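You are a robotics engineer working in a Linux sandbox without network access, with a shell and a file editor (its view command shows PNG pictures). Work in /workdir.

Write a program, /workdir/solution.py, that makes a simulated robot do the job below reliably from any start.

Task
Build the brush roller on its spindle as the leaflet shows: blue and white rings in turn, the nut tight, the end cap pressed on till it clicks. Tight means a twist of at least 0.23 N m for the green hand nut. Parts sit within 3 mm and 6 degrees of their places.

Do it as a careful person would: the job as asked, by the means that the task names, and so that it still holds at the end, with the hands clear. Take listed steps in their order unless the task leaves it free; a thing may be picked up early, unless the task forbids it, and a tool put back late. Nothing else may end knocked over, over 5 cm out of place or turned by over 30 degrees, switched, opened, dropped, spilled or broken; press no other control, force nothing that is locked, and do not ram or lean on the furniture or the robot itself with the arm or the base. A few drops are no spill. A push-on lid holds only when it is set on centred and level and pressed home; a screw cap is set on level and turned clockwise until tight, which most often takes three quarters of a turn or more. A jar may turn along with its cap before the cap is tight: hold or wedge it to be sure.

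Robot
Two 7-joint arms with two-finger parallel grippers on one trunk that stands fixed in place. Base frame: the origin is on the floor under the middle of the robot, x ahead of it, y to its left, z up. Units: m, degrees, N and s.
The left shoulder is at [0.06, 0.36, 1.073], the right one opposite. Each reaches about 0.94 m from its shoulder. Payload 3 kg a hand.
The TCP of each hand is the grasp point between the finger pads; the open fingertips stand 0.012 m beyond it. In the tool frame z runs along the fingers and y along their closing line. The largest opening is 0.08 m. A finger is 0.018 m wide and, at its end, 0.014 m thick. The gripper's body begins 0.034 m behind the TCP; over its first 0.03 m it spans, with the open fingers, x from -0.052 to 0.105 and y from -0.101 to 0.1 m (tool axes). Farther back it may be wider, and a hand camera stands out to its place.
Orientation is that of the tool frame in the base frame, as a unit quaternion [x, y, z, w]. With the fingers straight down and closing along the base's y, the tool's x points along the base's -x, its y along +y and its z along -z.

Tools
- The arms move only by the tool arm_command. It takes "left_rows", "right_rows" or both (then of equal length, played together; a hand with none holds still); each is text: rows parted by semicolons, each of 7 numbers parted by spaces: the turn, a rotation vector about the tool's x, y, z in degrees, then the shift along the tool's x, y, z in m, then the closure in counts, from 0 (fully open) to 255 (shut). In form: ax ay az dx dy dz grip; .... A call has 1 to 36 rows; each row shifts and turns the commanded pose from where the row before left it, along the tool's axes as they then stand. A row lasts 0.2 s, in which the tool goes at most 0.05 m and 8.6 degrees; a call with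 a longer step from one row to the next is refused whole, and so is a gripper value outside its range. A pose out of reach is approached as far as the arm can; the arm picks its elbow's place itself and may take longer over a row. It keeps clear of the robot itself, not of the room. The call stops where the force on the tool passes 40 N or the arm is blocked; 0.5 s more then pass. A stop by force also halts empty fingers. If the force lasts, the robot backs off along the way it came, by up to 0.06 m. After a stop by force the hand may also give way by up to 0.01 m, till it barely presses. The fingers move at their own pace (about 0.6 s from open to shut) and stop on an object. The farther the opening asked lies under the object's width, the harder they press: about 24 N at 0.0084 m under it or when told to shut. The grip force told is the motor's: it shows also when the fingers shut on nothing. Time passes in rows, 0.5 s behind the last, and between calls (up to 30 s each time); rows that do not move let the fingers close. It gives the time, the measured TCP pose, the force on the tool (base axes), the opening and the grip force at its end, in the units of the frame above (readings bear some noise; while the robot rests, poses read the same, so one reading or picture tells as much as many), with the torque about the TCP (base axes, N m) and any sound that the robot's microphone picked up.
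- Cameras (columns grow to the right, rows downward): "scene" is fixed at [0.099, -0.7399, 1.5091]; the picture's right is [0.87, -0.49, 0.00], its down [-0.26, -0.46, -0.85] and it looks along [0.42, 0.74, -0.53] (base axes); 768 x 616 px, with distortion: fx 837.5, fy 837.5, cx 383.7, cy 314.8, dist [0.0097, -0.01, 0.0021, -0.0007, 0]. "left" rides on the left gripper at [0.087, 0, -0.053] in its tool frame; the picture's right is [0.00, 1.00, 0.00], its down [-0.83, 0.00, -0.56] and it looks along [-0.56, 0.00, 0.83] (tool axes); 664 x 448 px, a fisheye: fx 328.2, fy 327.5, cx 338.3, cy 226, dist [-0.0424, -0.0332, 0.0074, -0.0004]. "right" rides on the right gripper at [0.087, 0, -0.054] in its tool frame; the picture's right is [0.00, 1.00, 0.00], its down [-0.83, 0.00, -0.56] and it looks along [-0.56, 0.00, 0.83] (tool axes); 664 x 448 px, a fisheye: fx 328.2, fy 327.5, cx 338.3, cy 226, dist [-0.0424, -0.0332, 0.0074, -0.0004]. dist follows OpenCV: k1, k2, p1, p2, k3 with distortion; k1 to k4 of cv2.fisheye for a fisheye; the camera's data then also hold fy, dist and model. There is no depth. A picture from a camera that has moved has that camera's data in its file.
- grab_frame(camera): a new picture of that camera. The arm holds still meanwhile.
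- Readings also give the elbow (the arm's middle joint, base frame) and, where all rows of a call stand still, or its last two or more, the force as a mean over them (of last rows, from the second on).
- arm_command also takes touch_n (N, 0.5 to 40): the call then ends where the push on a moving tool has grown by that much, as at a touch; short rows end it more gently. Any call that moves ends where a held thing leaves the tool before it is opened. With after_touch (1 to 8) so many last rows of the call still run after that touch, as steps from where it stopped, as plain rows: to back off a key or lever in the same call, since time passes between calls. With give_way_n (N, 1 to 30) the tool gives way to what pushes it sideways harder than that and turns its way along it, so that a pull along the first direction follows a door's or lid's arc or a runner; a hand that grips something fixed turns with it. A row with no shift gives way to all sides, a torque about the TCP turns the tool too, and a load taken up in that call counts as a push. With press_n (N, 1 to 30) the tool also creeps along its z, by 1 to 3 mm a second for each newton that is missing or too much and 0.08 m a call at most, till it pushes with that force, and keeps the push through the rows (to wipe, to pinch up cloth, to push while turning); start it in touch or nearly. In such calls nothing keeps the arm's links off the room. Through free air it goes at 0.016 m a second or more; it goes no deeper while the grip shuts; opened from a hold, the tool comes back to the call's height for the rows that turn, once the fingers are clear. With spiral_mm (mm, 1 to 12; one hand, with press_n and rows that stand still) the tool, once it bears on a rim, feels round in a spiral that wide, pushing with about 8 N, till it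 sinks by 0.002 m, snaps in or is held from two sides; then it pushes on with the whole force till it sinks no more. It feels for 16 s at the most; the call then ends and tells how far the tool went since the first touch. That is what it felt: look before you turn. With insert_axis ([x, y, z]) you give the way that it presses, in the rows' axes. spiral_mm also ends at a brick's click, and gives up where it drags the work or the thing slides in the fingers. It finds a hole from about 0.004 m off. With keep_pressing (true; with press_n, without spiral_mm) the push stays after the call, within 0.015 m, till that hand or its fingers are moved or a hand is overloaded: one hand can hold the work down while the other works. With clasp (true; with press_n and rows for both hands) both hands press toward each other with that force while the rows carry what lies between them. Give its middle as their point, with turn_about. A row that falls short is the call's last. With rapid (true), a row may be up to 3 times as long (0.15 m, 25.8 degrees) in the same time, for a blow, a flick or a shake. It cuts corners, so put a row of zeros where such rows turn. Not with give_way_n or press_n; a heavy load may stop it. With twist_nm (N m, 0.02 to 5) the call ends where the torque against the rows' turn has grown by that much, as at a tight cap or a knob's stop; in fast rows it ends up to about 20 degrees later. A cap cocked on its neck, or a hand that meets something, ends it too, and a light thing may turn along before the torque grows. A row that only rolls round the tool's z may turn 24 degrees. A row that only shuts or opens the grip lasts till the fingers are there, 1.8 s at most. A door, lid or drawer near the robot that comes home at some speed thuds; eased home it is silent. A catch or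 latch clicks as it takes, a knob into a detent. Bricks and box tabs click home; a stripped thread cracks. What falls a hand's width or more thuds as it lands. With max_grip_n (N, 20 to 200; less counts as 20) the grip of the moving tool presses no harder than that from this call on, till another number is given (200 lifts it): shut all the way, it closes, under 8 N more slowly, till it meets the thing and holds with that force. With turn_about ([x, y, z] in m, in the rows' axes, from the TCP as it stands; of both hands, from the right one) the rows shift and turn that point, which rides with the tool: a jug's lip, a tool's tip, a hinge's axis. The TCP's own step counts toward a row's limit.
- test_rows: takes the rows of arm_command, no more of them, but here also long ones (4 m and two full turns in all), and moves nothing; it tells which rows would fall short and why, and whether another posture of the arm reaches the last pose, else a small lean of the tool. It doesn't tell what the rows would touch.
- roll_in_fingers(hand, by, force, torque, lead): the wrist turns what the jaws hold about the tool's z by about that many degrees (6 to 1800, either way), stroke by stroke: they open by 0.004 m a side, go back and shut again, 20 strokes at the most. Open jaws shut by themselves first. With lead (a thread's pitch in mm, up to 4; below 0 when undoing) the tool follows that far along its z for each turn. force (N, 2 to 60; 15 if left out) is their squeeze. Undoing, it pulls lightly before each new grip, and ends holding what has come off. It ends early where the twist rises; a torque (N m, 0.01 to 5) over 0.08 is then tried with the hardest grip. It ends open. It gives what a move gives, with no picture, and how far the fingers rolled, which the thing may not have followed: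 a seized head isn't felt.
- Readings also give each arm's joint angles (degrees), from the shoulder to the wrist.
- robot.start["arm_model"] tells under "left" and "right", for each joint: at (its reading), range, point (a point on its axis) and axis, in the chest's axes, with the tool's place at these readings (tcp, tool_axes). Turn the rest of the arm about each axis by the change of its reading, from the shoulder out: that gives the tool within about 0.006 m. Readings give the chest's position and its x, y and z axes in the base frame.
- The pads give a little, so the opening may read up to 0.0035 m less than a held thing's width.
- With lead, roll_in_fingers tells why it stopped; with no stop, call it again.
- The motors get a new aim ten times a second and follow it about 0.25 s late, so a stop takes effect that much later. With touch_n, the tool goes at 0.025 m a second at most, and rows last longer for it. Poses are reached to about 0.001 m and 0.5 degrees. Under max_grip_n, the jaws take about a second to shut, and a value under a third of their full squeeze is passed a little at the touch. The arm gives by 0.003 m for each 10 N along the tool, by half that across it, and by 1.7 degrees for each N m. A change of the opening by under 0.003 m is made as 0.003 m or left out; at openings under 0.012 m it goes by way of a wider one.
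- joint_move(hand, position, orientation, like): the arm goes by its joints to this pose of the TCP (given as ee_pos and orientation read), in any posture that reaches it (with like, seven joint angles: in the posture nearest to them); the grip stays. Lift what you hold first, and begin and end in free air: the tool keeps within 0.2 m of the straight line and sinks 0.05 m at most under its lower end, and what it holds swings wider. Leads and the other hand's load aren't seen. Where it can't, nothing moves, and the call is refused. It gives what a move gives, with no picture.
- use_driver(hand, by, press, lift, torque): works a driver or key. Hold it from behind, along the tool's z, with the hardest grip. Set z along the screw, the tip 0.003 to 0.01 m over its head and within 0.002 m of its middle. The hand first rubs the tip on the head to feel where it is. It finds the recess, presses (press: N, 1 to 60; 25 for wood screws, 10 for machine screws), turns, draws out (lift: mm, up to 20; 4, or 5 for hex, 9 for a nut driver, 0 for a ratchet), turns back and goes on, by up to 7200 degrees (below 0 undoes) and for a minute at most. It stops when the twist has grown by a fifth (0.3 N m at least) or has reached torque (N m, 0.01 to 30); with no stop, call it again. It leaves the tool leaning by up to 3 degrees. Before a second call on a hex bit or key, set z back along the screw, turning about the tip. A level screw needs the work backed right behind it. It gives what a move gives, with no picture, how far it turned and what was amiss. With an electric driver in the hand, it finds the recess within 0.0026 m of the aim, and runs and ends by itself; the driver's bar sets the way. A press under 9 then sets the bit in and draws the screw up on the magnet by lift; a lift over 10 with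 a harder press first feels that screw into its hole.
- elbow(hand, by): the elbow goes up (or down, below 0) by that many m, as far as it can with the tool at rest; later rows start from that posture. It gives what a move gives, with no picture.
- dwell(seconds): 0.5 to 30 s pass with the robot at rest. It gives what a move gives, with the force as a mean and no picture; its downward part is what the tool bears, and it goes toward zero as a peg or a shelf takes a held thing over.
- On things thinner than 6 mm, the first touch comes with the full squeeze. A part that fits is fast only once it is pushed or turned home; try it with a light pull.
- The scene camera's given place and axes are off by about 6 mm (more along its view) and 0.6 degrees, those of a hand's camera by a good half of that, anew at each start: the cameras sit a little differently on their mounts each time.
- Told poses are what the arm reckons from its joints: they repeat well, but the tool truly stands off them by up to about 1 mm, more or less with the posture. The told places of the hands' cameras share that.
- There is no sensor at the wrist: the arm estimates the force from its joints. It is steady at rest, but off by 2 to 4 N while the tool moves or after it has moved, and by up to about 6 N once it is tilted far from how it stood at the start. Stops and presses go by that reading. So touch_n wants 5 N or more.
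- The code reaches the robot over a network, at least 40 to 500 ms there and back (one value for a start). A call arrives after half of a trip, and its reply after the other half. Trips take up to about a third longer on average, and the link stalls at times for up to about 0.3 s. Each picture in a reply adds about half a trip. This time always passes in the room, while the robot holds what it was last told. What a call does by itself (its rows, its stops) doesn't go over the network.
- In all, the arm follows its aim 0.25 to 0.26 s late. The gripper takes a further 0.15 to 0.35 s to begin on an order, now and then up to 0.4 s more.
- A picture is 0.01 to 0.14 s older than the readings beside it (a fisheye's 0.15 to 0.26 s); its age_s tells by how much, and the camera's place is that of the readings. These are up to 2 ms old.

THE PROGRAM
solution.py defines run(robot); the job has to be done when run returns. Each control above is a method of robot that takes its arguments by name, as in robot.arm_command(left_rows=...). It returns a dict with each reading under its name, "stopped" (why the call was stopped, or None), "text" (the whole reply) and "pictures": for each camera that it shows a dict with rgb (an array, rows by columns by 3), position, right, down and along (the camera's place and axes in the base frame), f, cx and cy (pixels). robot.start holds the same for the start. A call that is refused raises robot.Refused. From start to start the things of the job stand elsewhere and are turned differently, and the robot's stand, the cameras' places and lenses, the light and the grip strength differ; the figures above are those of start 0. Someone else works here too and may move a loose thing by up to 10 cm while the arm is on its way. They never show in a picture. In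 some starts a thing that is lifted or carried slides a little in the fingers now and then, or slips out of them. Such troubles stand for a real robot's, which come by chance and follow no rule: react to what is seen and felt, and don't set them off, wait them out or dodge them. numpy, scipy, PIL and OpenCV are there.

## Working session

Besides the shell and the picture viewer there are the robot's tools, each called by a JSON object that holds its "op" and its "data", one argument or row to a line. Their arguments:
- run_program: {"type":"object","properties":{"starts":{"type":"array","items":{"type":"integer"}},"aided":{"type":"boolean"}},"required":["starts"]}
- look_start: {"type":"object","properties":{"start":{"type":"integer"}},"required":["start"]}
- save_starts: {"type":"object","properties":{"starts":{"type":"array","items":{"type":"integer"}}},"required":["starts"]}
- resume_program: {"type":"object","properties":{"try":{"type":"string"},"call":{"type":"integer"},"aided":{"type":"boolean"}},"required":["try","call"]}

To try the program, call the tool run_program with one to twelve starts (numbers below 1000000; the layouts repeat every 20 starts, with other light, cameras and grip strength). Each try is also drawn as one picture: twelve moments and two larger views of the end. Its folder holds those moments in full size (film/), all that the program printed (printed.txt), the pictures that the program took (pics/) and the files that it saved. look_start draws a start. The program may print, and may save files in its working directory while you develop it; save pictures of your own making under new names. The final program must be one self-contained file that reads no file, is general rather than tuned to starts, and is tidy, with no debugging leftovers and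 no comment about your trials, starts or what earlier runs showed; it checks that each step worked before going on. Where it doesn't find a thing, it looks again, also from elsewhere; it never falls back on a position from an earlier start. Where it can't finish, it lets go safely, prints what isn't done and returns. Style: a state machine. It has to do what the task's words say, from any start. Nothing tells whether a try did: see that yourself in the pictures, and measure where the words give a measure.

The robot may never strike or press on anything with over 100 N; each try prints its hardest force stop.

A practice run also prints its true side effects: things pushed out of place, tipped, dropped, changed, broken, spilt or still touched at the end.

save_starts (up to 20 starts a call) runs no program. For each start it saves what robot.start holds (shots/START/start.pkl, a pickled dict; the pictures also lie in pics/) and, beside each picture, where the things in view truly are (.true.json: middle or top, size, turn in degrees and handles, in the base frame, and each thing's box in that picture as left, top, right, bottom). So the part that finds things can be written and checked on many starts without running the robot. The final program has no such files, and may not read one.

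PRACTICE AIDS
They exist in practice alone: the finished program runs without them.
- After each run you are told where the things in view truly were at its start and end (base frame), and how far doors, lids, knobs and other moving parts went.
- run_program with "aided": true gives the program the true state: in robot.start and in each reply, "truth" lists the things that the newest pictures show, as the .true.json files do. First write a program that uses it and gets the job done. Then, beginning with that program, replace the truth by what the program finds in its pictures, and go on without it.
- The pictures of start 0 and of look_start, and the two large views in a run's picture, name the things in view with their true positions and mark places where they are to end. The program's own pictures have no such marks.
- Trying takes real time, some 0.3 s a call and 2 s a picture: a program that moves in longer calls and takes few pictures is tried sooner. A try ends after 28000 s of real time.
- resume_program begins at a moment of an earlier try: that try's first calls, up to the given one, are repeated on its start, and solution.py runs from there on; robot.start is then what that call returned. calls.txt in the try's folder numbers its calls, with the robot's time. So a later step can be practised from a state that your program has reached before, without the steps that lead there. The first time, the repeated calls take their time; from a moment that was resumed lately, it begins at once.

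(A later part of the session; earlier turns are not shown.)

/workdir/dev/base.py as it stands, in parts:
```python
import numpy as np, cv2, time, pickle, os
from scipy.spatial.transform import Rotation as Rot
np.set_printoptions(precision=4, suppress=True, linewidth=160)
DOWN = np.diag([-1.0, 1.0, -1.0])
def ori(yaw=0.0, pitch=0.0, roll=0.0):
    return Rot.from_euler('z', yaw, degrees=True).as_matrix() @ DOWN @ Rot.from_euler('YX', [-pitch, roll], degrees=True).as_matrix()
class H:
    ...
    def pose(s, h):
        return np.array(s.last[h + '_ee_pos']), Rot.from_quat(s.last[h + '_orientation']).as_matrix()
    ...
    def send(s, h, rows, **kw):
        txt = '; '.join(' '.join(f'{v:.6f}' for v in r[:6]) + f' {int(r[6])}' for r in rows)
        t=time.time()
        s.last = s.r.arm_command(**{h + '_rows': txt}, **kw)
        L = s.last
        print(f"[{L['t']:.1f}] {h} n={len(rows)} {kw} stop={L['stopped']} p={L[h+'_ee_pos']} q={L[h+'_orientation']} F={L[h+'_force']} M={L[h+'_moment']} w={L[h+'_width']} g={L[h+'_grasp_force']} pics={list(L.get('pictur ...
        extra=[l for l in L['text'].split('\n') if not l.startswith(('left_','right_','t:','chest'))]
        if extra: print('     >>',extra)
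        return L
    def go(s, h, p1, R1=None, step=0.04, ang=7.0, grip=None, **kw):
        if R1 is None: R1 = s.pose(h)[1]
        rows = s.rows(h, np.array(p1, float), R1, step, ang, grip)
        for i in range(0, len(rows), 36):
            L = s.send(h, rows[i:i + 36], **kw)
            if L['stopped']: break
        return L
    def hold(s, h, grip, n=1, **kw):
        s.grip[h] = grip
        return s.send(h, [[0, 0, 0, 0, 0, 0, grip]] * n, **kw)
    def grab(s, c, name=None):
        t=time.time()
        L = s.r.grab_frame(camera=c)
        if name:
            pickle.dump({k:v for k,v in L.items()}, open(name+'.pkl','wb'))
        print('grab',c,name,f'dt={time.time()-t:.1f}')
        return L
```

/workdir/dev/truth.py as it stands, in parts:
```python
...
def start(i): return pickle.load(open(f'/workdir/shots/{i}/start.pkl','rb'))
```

View /workdir/dev/v.png

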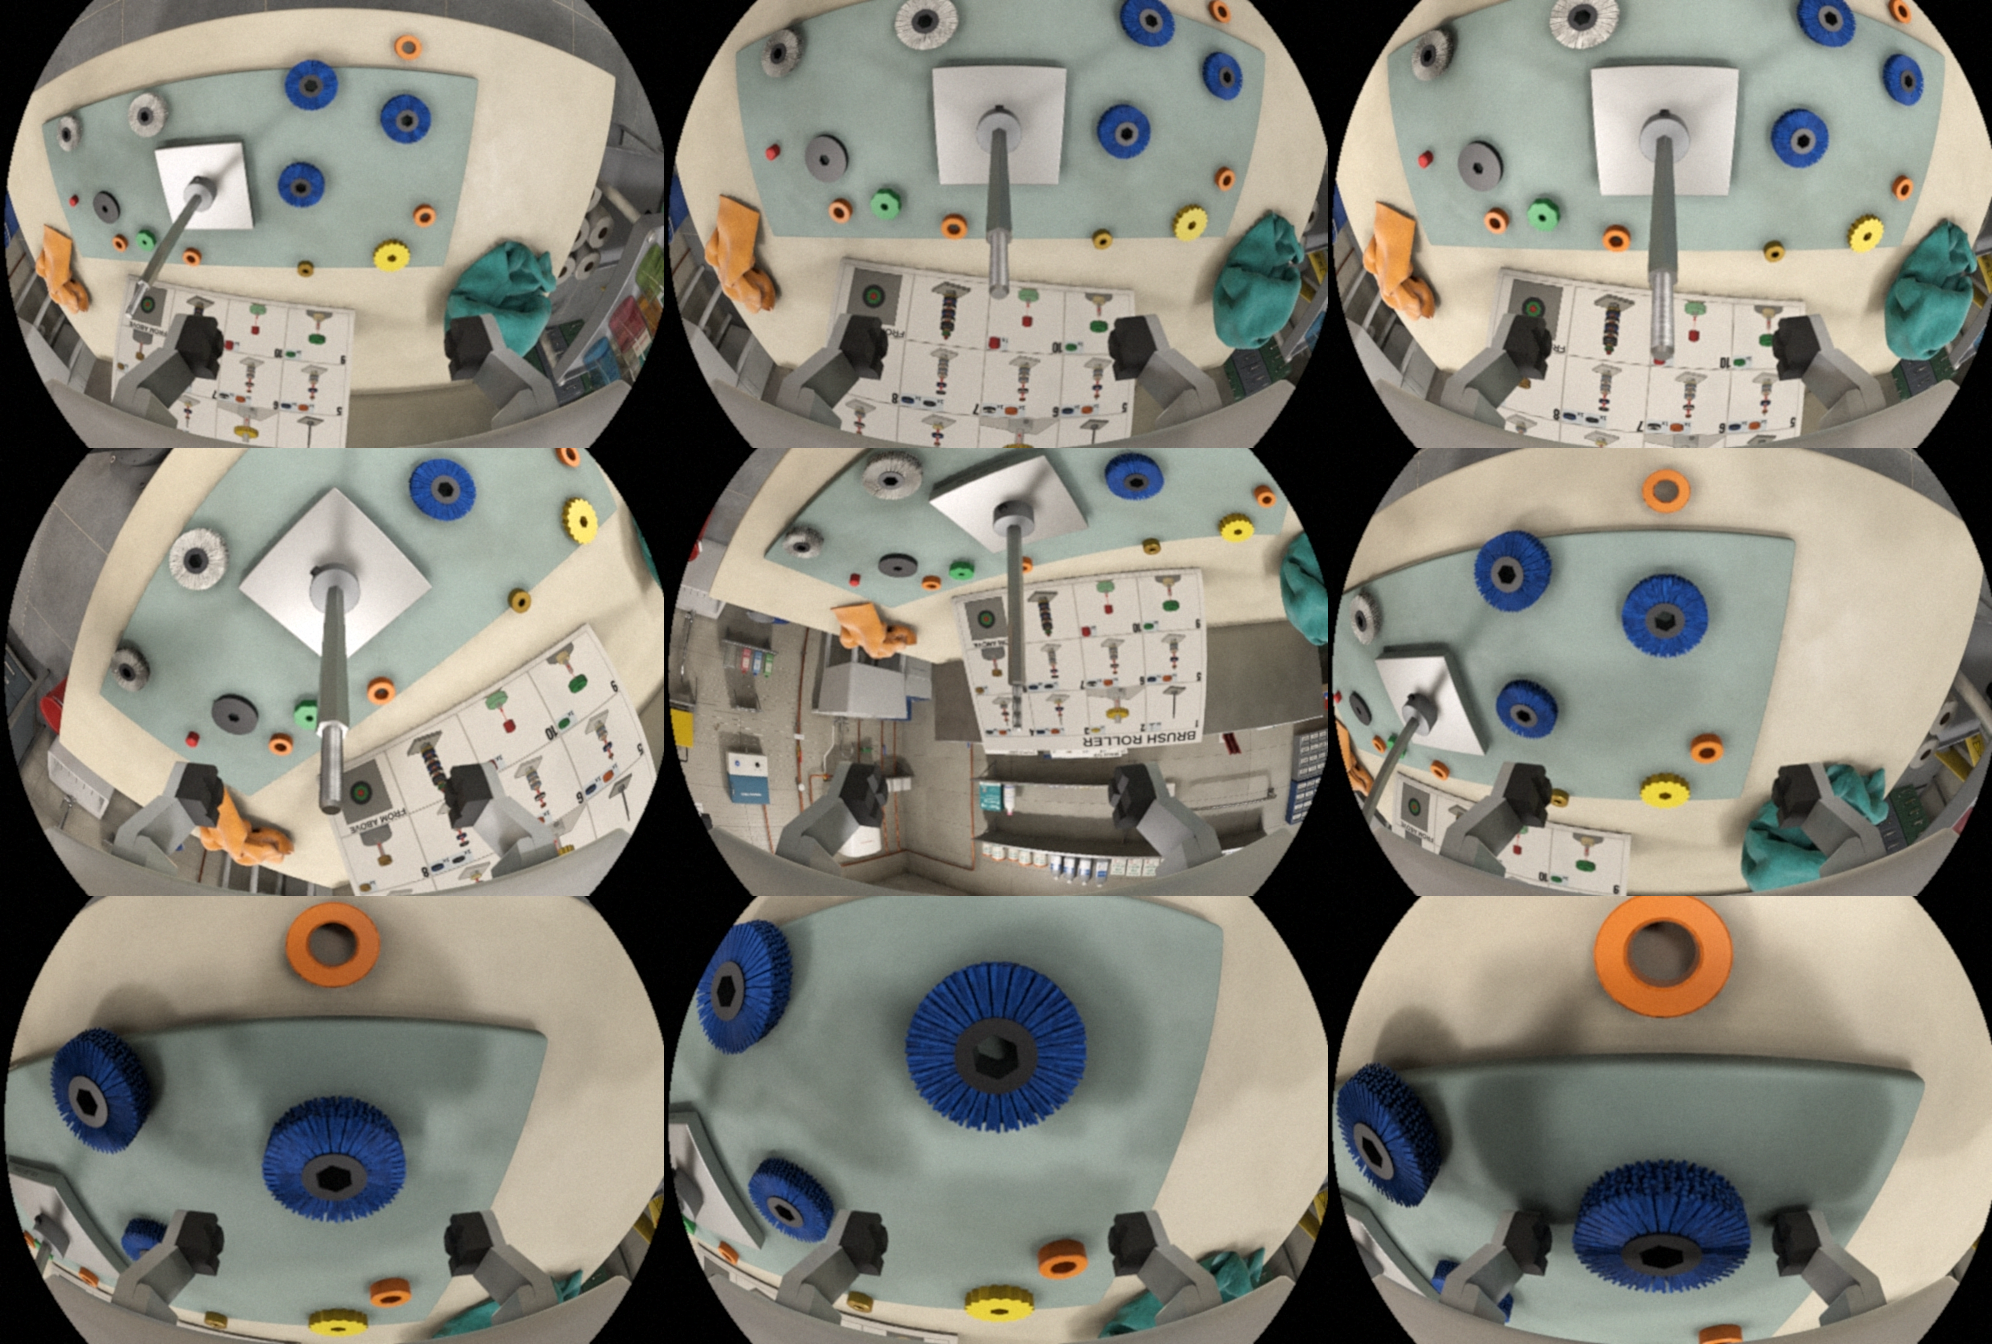

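```bash
cd /workdir; cat > dev/cam.py <<'E'
import numpy as np, cv2, pickle
from scipy.spatial.transform import Rotation as Rot
np.set_printoptions(precision=4, suppress=True, linewidth=160)
class Cam:
    def __init__(s,p):
        s.rgb=p['rgb']; s.o=np.array(p['position'],float)
        R=np.array([p['right'],p['down'],p['along']],float).T
        u,_,vt=np.linalg.svd(R); s.R=u@vt
        s.f=np.array([p['f'],p['fy']]); s.c=np.array([p['cx'],p['cy']]); s.k=np.array(p['dist'],float); s.fish=p['model']=='fisheye'
    def proj(s,P):
        q=(np.asarray(P,float)-s.o)@s.R
        if s.fish:
            r=np.hypot(q[...,0],q[...,1])+1e-12; th=np.arctan2(r,q[...,2]); t2=th*th; k=s.k
            d=th*(1+t2*(k[0]+t2*(k[1]+t2*(k[2]+t2*k[3]))))
            return q[...,:2]*(d/r)[...,None]*s.f+s.c
        x=q[...,0]/q[...,2]; y=q[...,1]/q[...,2]; r2=x*x+y*y; k1,k2,p1,p2,k3=s.k
        g=1+r2*(k1+r2*(k2+r2*k3))
        return np.stack([x*g+2*p1*x*y+p2*(r2+2*x*x),y*g+p1*(r2+2*y*y)+2*p2*x*y],-1)*s.f+s.c
    def ray(s,uv):
        m=(np.asarray(uv,float)-s.c)/s.f
        if s.fish:
            d=np.linalg.norm(m,axis=-1)+1e-12; th=d.copy(); k=s.k
            for _ in range(15):
                t2=th*th; th=d/(1+t2*(k[0]+t2*(k[1]+t2*(k[2]+t2*k[3]))))
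            q=np.concatenate([m*(np.sin(th)/d)[...,None],np.cos(th)[...,None]],-1)
        else:
            q=np.concatenate([m,np.ones(m.shape[:-1]+(1,))],-1); q/=np.linalg.norm(q,axis=-1,keepdims=True)
        return q@s.R.T
    def onz(s,uv,z):
        d=s.ray(uv); return s.o+d*((z-s.o[2])/d[...,2])[...,None]
    def patch(s,c,u,v,half,res):
        n=int(round(half/res)); g=np.arange(-n,n+1)*res
        P=np.asarray(c)+g[None,:,None]*np.asarray(u)+g[:,None,None]*np.asarray(v)
        m=s.proj(P).astype(np.float32)
        return cv2.remap(s.rgb,m[...,0],m[...,1],cv2.INTER_CUBIC)
def load(f):
    d=pickle.load(open(f,'rb')); return d,Cam(list(d['pictures'].values())[0])
def grid(im,step):
    im=im.copy(); n=im.shape[0]//2
    for i in range(n%step,im.shape[0],step):
        im[i,::4]=(255,0,0) if i==n else (255,255,0); im[::4,i]=(255,0,0) if i==n else (255,255,0)
    return im
def save(ims,cols=3,f='/workdir/dev/v.png'):
    ims=list(ims)
    while len(ims)%cols: ims.append(np.zeros_like(ims[0]))
    cv2.imwrite(f,np.vstack([np.hstack(ims[i:i+cols]) for i in range(0,len(ims),cols)])[...,::-1])
E
cd dev; python3 -c "
from cam import *
r='../runs/003_start0/'
ims=[]
for n,yaw in (('a1',0),('a2',0),('a3',-45)):
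    d,c=load(r+n+'.pkl'); a=np.radians(yaw)
    ims.append(grid(c.patch([0.69,0.135,0.95],[-np.sin(a),np.cos(a),0],[0,0,-1],0.04,0.000125),80))
    R=Rot.from_quat(d['left_orientation']).as_matrix(); print(R.T@(c.o-d['left_ee_pos']),(R.T@c.R).T.ravel())
d,c=load(r+'a8.pkl'); ims.append(grid(c.patch([0.606,0.378,0.766],[1,0,0],[0,-1,0],0.04,0.000125),80))
d,c=load(r+'a9.pkl'); ims.append(grid(c.patch([0.524,0.378,0.752],[1,0,0],[0,-1,0],0.04,0.000125),80))
d,c=load(r+'a10.pkl'); ims.append(cv2.resize(c.rgb[200:448,210:458],(641,641),interpolation=cv2.INTER_CUBIC))
save(ims)
print([k for k in d])
"
```

```text
Traceback (most recent call last):
  File "<string>", line 8, in <module>
    R=Rot.from_quat(d['left_orientation']).as_matrix(); print(R.T@(c.o-d['left_ee_pos']),(R.T@c.R).T.ravel())
                    ~^^^^^^^^^^^^^^^^^^^^
KeyError: 'left_orientation'
```

View /workdir/dev/v.png

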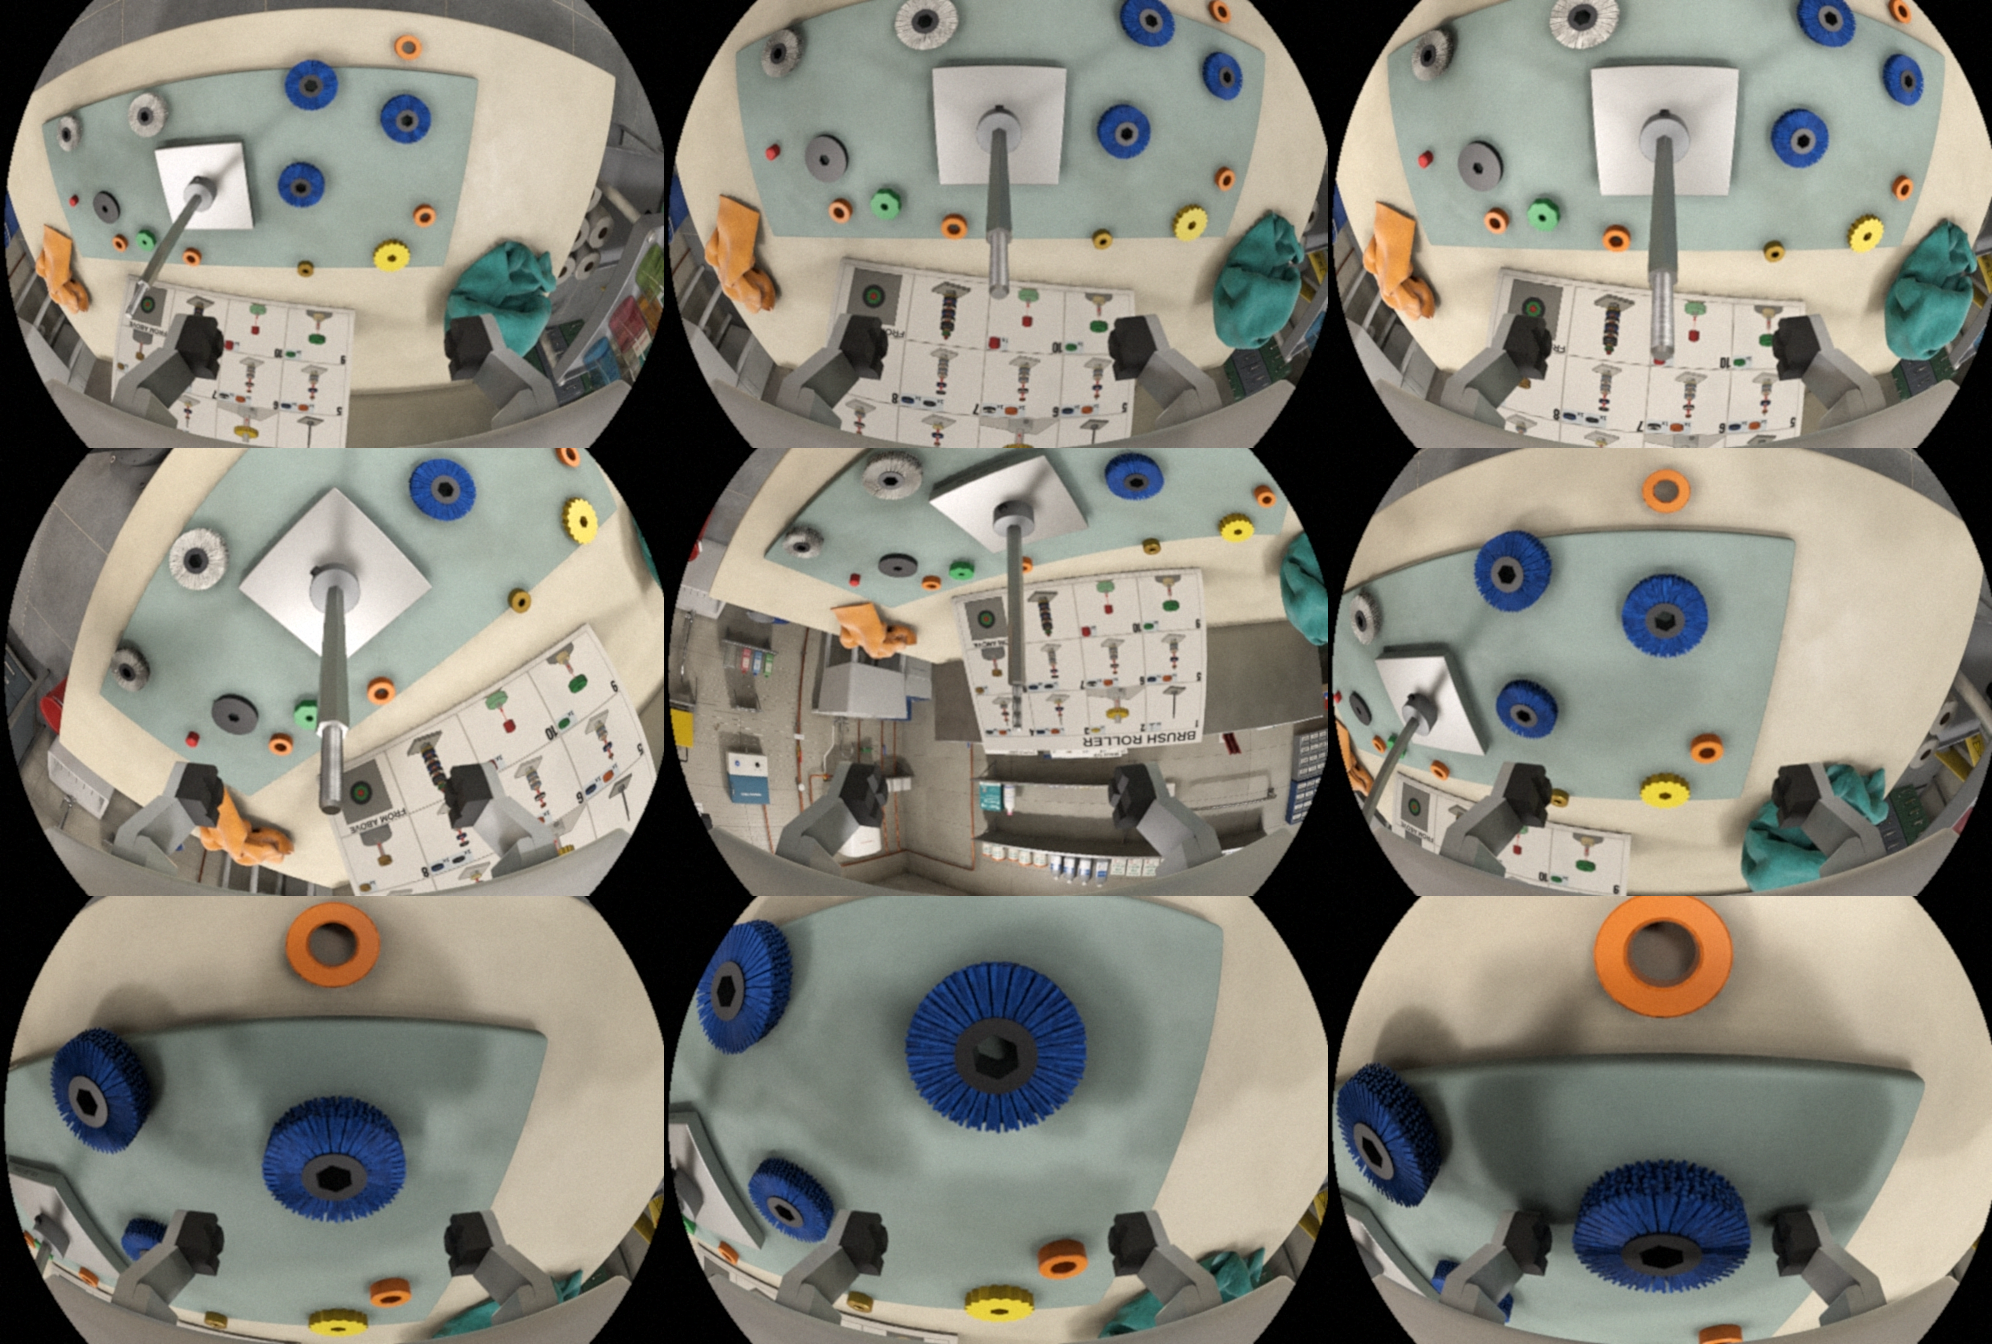

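```bash
cd /workdir/dev; python3 -c "
from cam import *
r='../runs/003_start0/'
ims=[]
for n,yaw in (('a1',0),('a2',0),('a3',-45)):
    d,c=load(r+n+'.pkl'); a=np.radians(yaw)
    ims.append(grid(c.patch([0.69,0.135,0.95],[-np.sin(a),np.cos(a),0],[0,0,-1],0.04,0.000125),80))
d,c=load(r+'a8.pkl'); ims.append(grid(c.patch([0.606,0.378,0.766],[1,0,0],[0,-1,0],0.04,0.000125),80))
d,c=load(r+'a9.pkl'); ims.append(grid(c.patch([0.524,0.378,0.752],[1,0,0],[0,-1,0],0.04,0.000125),80))
d,c=load(r+'a10.pkl'); ims.append(cv2.resize(c.rgb[200:448,210:458],(641,641),interpolation=cv2.INTER_CUBIC))
save(ims)
print([k for k in d],d['text'])
" && echo ok
```

```text
['stopped', 'text', 'taken', 'truth', 'pictures'] taken
ok
```

View /workdir/dev/v.png

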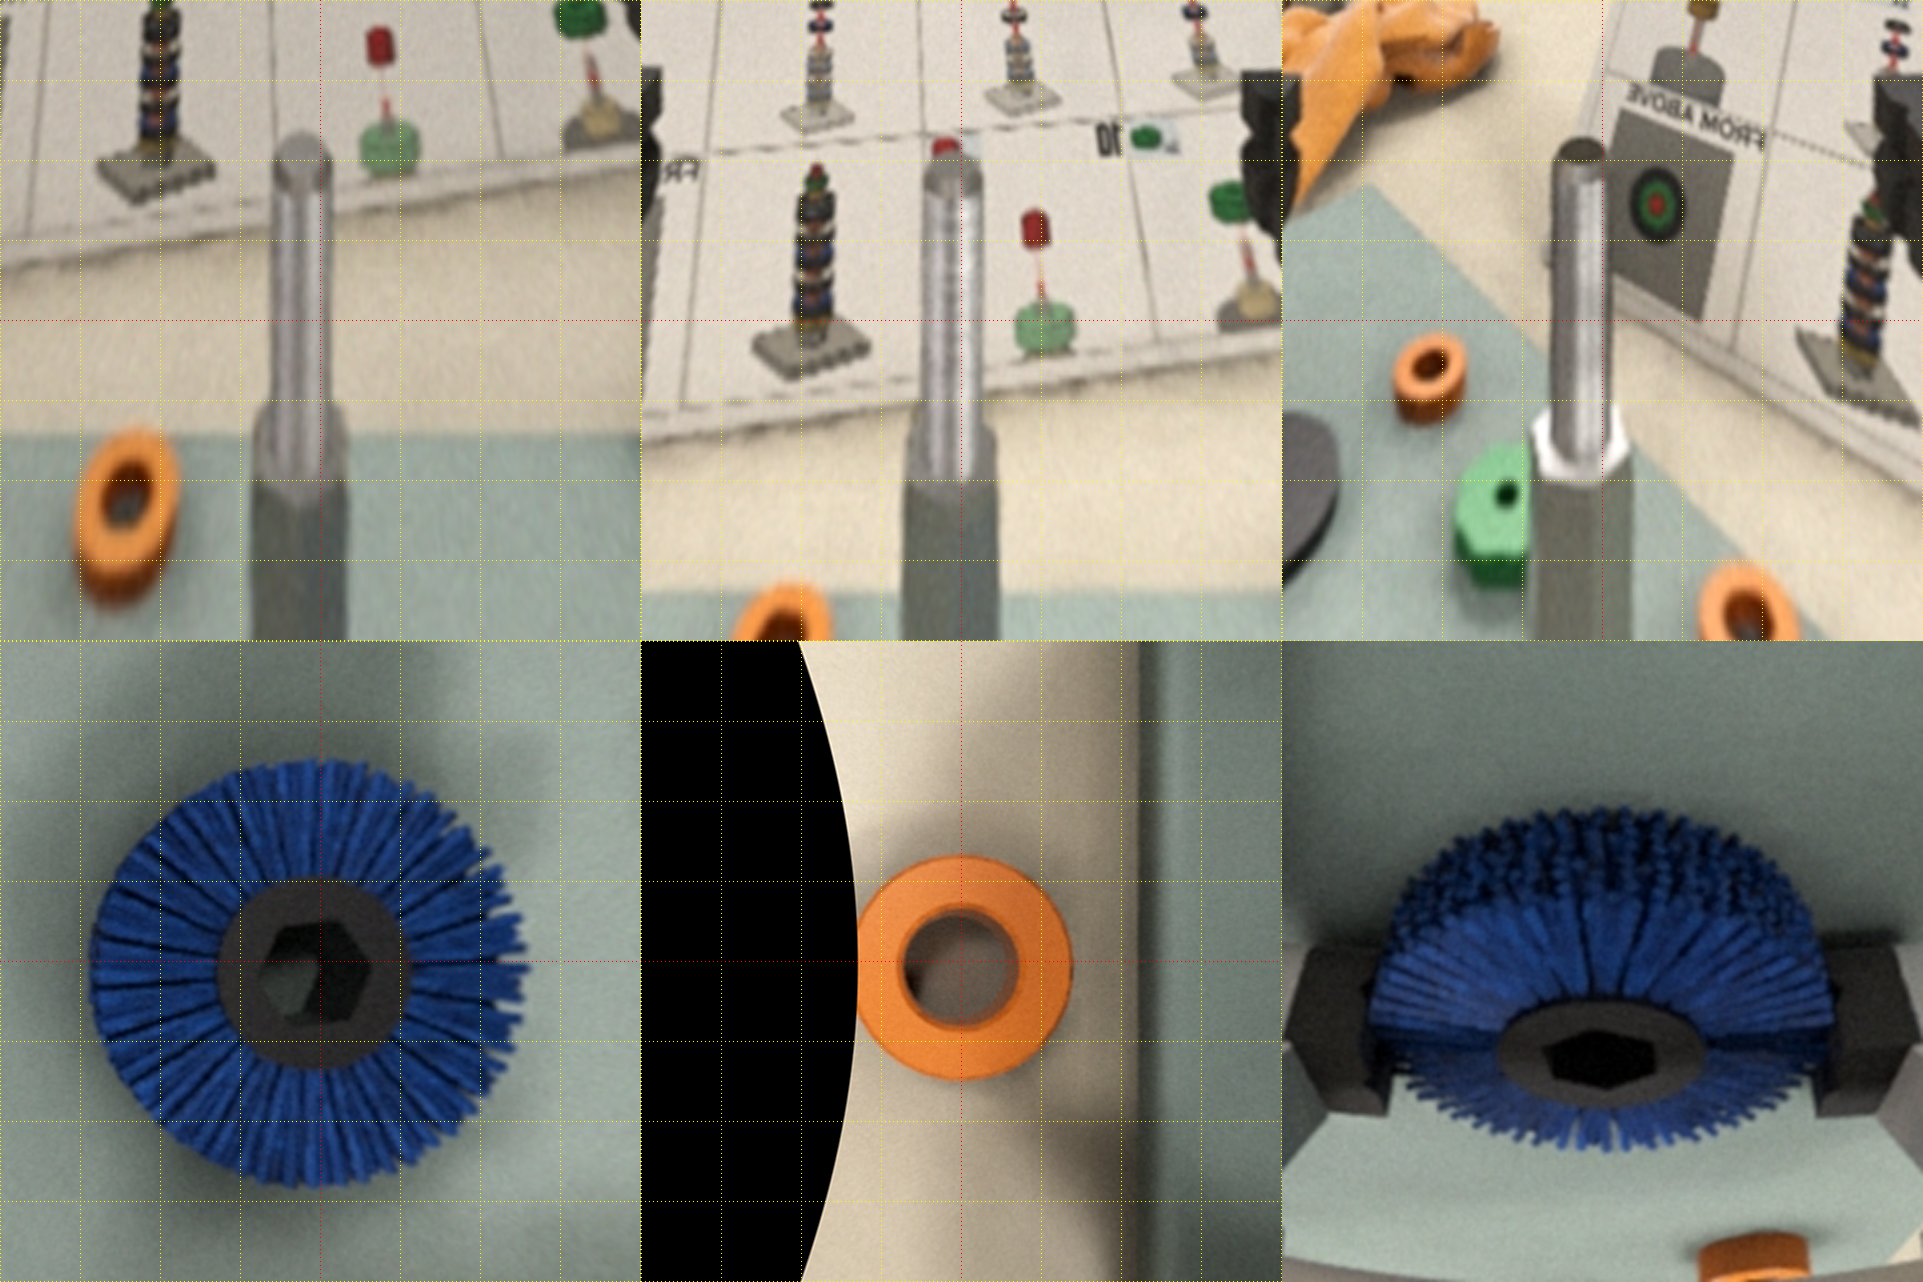

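```bash
cd /workdir; python3 - <<'E'
s=open('dev/base.py').read()
s=s.replace("import numpy as np, cv2, time, pickle, os","import numpy as np, cv2, time, pickle, os\n_f=open('log.txt','w')\ndef print(*a): _f.write(' '.join(str(x) for x in a)+'\\n'); _f.flush()")
s=s.replace("""        print(f"[{L['t']:.1f}] {h} n={len(rows)} {kw} stop={L['stopped']} p={L[h+'_ee_pos']} q={L[h+'_orientation']} F={L[h+'_force']} M={L[h+'_moment']} w={L[h+'_width']} g={L[h+'_grasp_force']} pics={list(L.get('pictures',{}))} dt={time.time()-t:.1f}")
        extra=[l for l in L['text'].split('\\n') if not l.startswith(('left_','right_','t:','chest'))]
        if extra: print('     >>',extra)
        return L""","""        return s.show(h,kw)
    def show(s,h,kw=''):
        L=s.last
        e=Rot.from_matrix(s.pose(h)[1]@DOWN.T).as_euler('zyx',degrees=True).round(1)
        print(f"[{L['t']:.1f}] {h[0]} {kw or ''} {L['stopped'] or ''} p={L[h+'_ee_pos']} e={e} F={L[h+'_force']} M={L[h+'_moment']} w={L[h+'_width']} g={L[h+'_grasp_force']}")
        extra=[l for l in L['text'].split('\\n') if not l.startswith(('left_','right_','t:','chest')) and 'joints allow' not in l]
        if extra: print('     >>',extra)
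        return L""")
s=s.replace("        print('grab',c,name,f'dt={time.time()-t:.1f}')\n","")
s=s.replace("pickle.dump({k:v for k,v in L.items()}","pickle.dump({**s.last,**L}")
open('dev/base.py','w').write(s)
E
cat > dev/e2.py <<'E'
ORDER=['cog','blue','spacer','white','spacer','blue','spacer','white','spacer','blue','disc','bush','nut','cap']
def counts(w): return int(np.clip(round(255*(1-w/0.08)),0,255))
def run(robot):
    h=H(robot)
    T=robot.start['truth']
    st=[t for t in T if 'stand' in t['name']][0]
    S=np.array([*st['centre'][:2],st['foot_top_z'][1]])
    park={'left':[0.45,0.4,1.08],'right':[0.45,-0.35,1.08]}
    for a in park: h.go(a,park[a],ori(0))
    used=[]; cur=None
    for i,k in enumerate(ORDER):
        t=[t for t in T if k in t['name'] and t not in used][0]; used.append(t)
        c=np.array(t['centre']); a='left' if c[1]>0.03 else 'right'
        if cur and cur!=a: h.go(cur,park[cur],ori(0))
        cur=a
        print('=====',i,k,t)
        y0=-20 if a=='left' else 30
        yaw=y0; yi=y0
        if k in('cog','blue','white','disc'):
            yi=y0+((st['yaw']-t['yaw']+30)%60-30)
        z=t['foot_top_z'][0]+0.0135
        h.go(a,[c[0],c[1],1.03],ori(yaw),grip=counts(t['size'][0]+0.016))
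        h.go(a,[c[0],c[1],z+0.02],ori(yaw))
        h.go(a,[c[0],c[1],z],ori(yaw),step=0.01)
        h.hold(a,255)
        off=h.pose(a)[0][2]-t['foot_top_z'][0]
        h.go(a,[c[0],c[1],1.03],ori(yaw))
        h.go(a,S+[0,0,0.03],ori(yi))
        h.go(a,S+[0,0,off+0.003],ori(yi),step=0.01)
        h.grab(a,f'p{i}a')
        if k=='nut':
            h.go(a,S+[0,0,off-0.006],ori(yi),step=0.003,touch_n=6)
            h.send(a,[[0]*6+[255]]*3,press_n=8,spiral_mm=3)
            for j in range(4):
                h.last=robot.roll_in_fingers(hand=a,by=1800,force=20,torque=0.35,lead=1.25); h.show(a,'roll')
                print([t for t in h.grab(a,f'p{i}r{j}')['truth'] if 'nut' in t['name']])
            h.grip[a]=0
        elif k=='cap':
            h.go(a,S+[0,0,off-0.006],ori(yi),step=0.003,touch_n=6)
            h.send(a,[[0]*6+[255]]*3,press_n=25,spiral_mm=3)
        else:
            zt=S[2]-0.032
            if k=='bush': zt=S[2]-0.03+off
            L=h.go(a,[S[0],S[1],zt],ori(yi),step=0.005,touch_n=6)
            if L['stopped'] and i<10:
                h.send(a,[[0]*6+[255]]*3,press_n=8,spiral_mm=3)
        h.grab(a,f'p{i}b')
        h.hold(a,counts(t['size'][0]+0.016),3)
        h.go(a,S+[0,0,0.05],ori(yi))
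        L=h.grab(a,f'p{i}c')
        print([(t['name'],t['centre'],t['yaw'],t.get('tilt')) for t in L['truth'] if k in t['name'] or 'stand' in t['name']])
    h.go(cur,park[cur],ori(0))
E
cat dev/base.py dev/e2.py > solution.py
```

```text
(no output)
```

{"op": "run_program", "data": {
  "starts": [5],
  "aided": true
}}

```text
start 5: the program ran to its end; ended at 496 s after 206 calls; force stops 3, the hardest at 45 N; side effects: none; picture: runs/004_start5/film.png
truly, at the start (base frame, m): yellow drive cog middle [0.763, 0.174, 0.756], turned -26.0 degrees; stiff blue brush ring middle [0.47, 0.152, 0.748], turned -119.0 degrees; orange spacer middle [0.745, 0.32, 0.756], turned -81.0 degrees; soft white brush ring middle [0.552, -0.04, 0.758], turned -90.0 degrees; orange spacer middle [0.66, 0.195, 0.756], turned 60.0 degrees; stiff blue brush ring middle [0.558, 0.203, 0.758], turned -104.0 degrees; orange spacer middle [0.538, -0.197, 0.756], turned -32.0 degrees; soft white brush ring middle [0.552, -0.125, 0.758], turned -90.0 degrees; orange spacer middle [0.772, -0.078, 0.756], turned -88.0 degrees; stiff blue brush ring middle [0.669, 0.304, 0.758], turned -117.0 degrees; black guard disc middle [0.65, -0.12, 0.754], turned -178.0 degrees; brass bush middle [0.753, 0.262, 0.756], turned -123.0 degrees; green hand nut middle [0.74, -0.003, 0.757], turned -75.0 degrees; red end cap middle [0.544, 0.073, 0.757], turned 179.0 degrees; spindle stand middle [0.64, 0.085, 0.861], turned -90.0 degrees; scrubber roller kit board middle [0.64, 0.085, 0.745], turned -90.0 degrees
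truly, at the end (base frame, m): yellow drive cog middle [0.763, 0.174, 0.756], turned -26.0 degrees; stiff blue brush ring middle [0.639, 0.084, 0.794], turned -90.0 degrees; orange spacer middle [0.64, 0.084, 0.808], turned -82.0 degrees; soft white brush ring middle [0.639, 0.084, 0.822], turned -90.0 degrees; orange spacer middle [0.66, 0.195, 0.756], turned 60.0 degrees; stiff blue brush ring middle [0.64, 0.084, 0.838], turned -90.0 degrees; orange spacer middle [0.64, 0.084, 0.851], turned -32.0 degrees; soft white brush ring middle [0.64, 0.084, 0.865], turned -90.0 degrees; orange spacer middle [0.64, 0.084, 0.879], turned -88.0 degrees; stiff blue brush ring middle [0.639, 0.084, 0.893], turned -90.0 degrees; black guard disc middle [0.639, 0.084, 0.906], turned -150.0 degrees; brass bush middle [0.64, 0.084, 0.943], turned -120.0 degrees; green hand nut middle [0.639, 0.084, 0.956], turned -100.0 degrees; red end cap middle [0.639, 0.084, 0.972], turned 180.0 degrees
```

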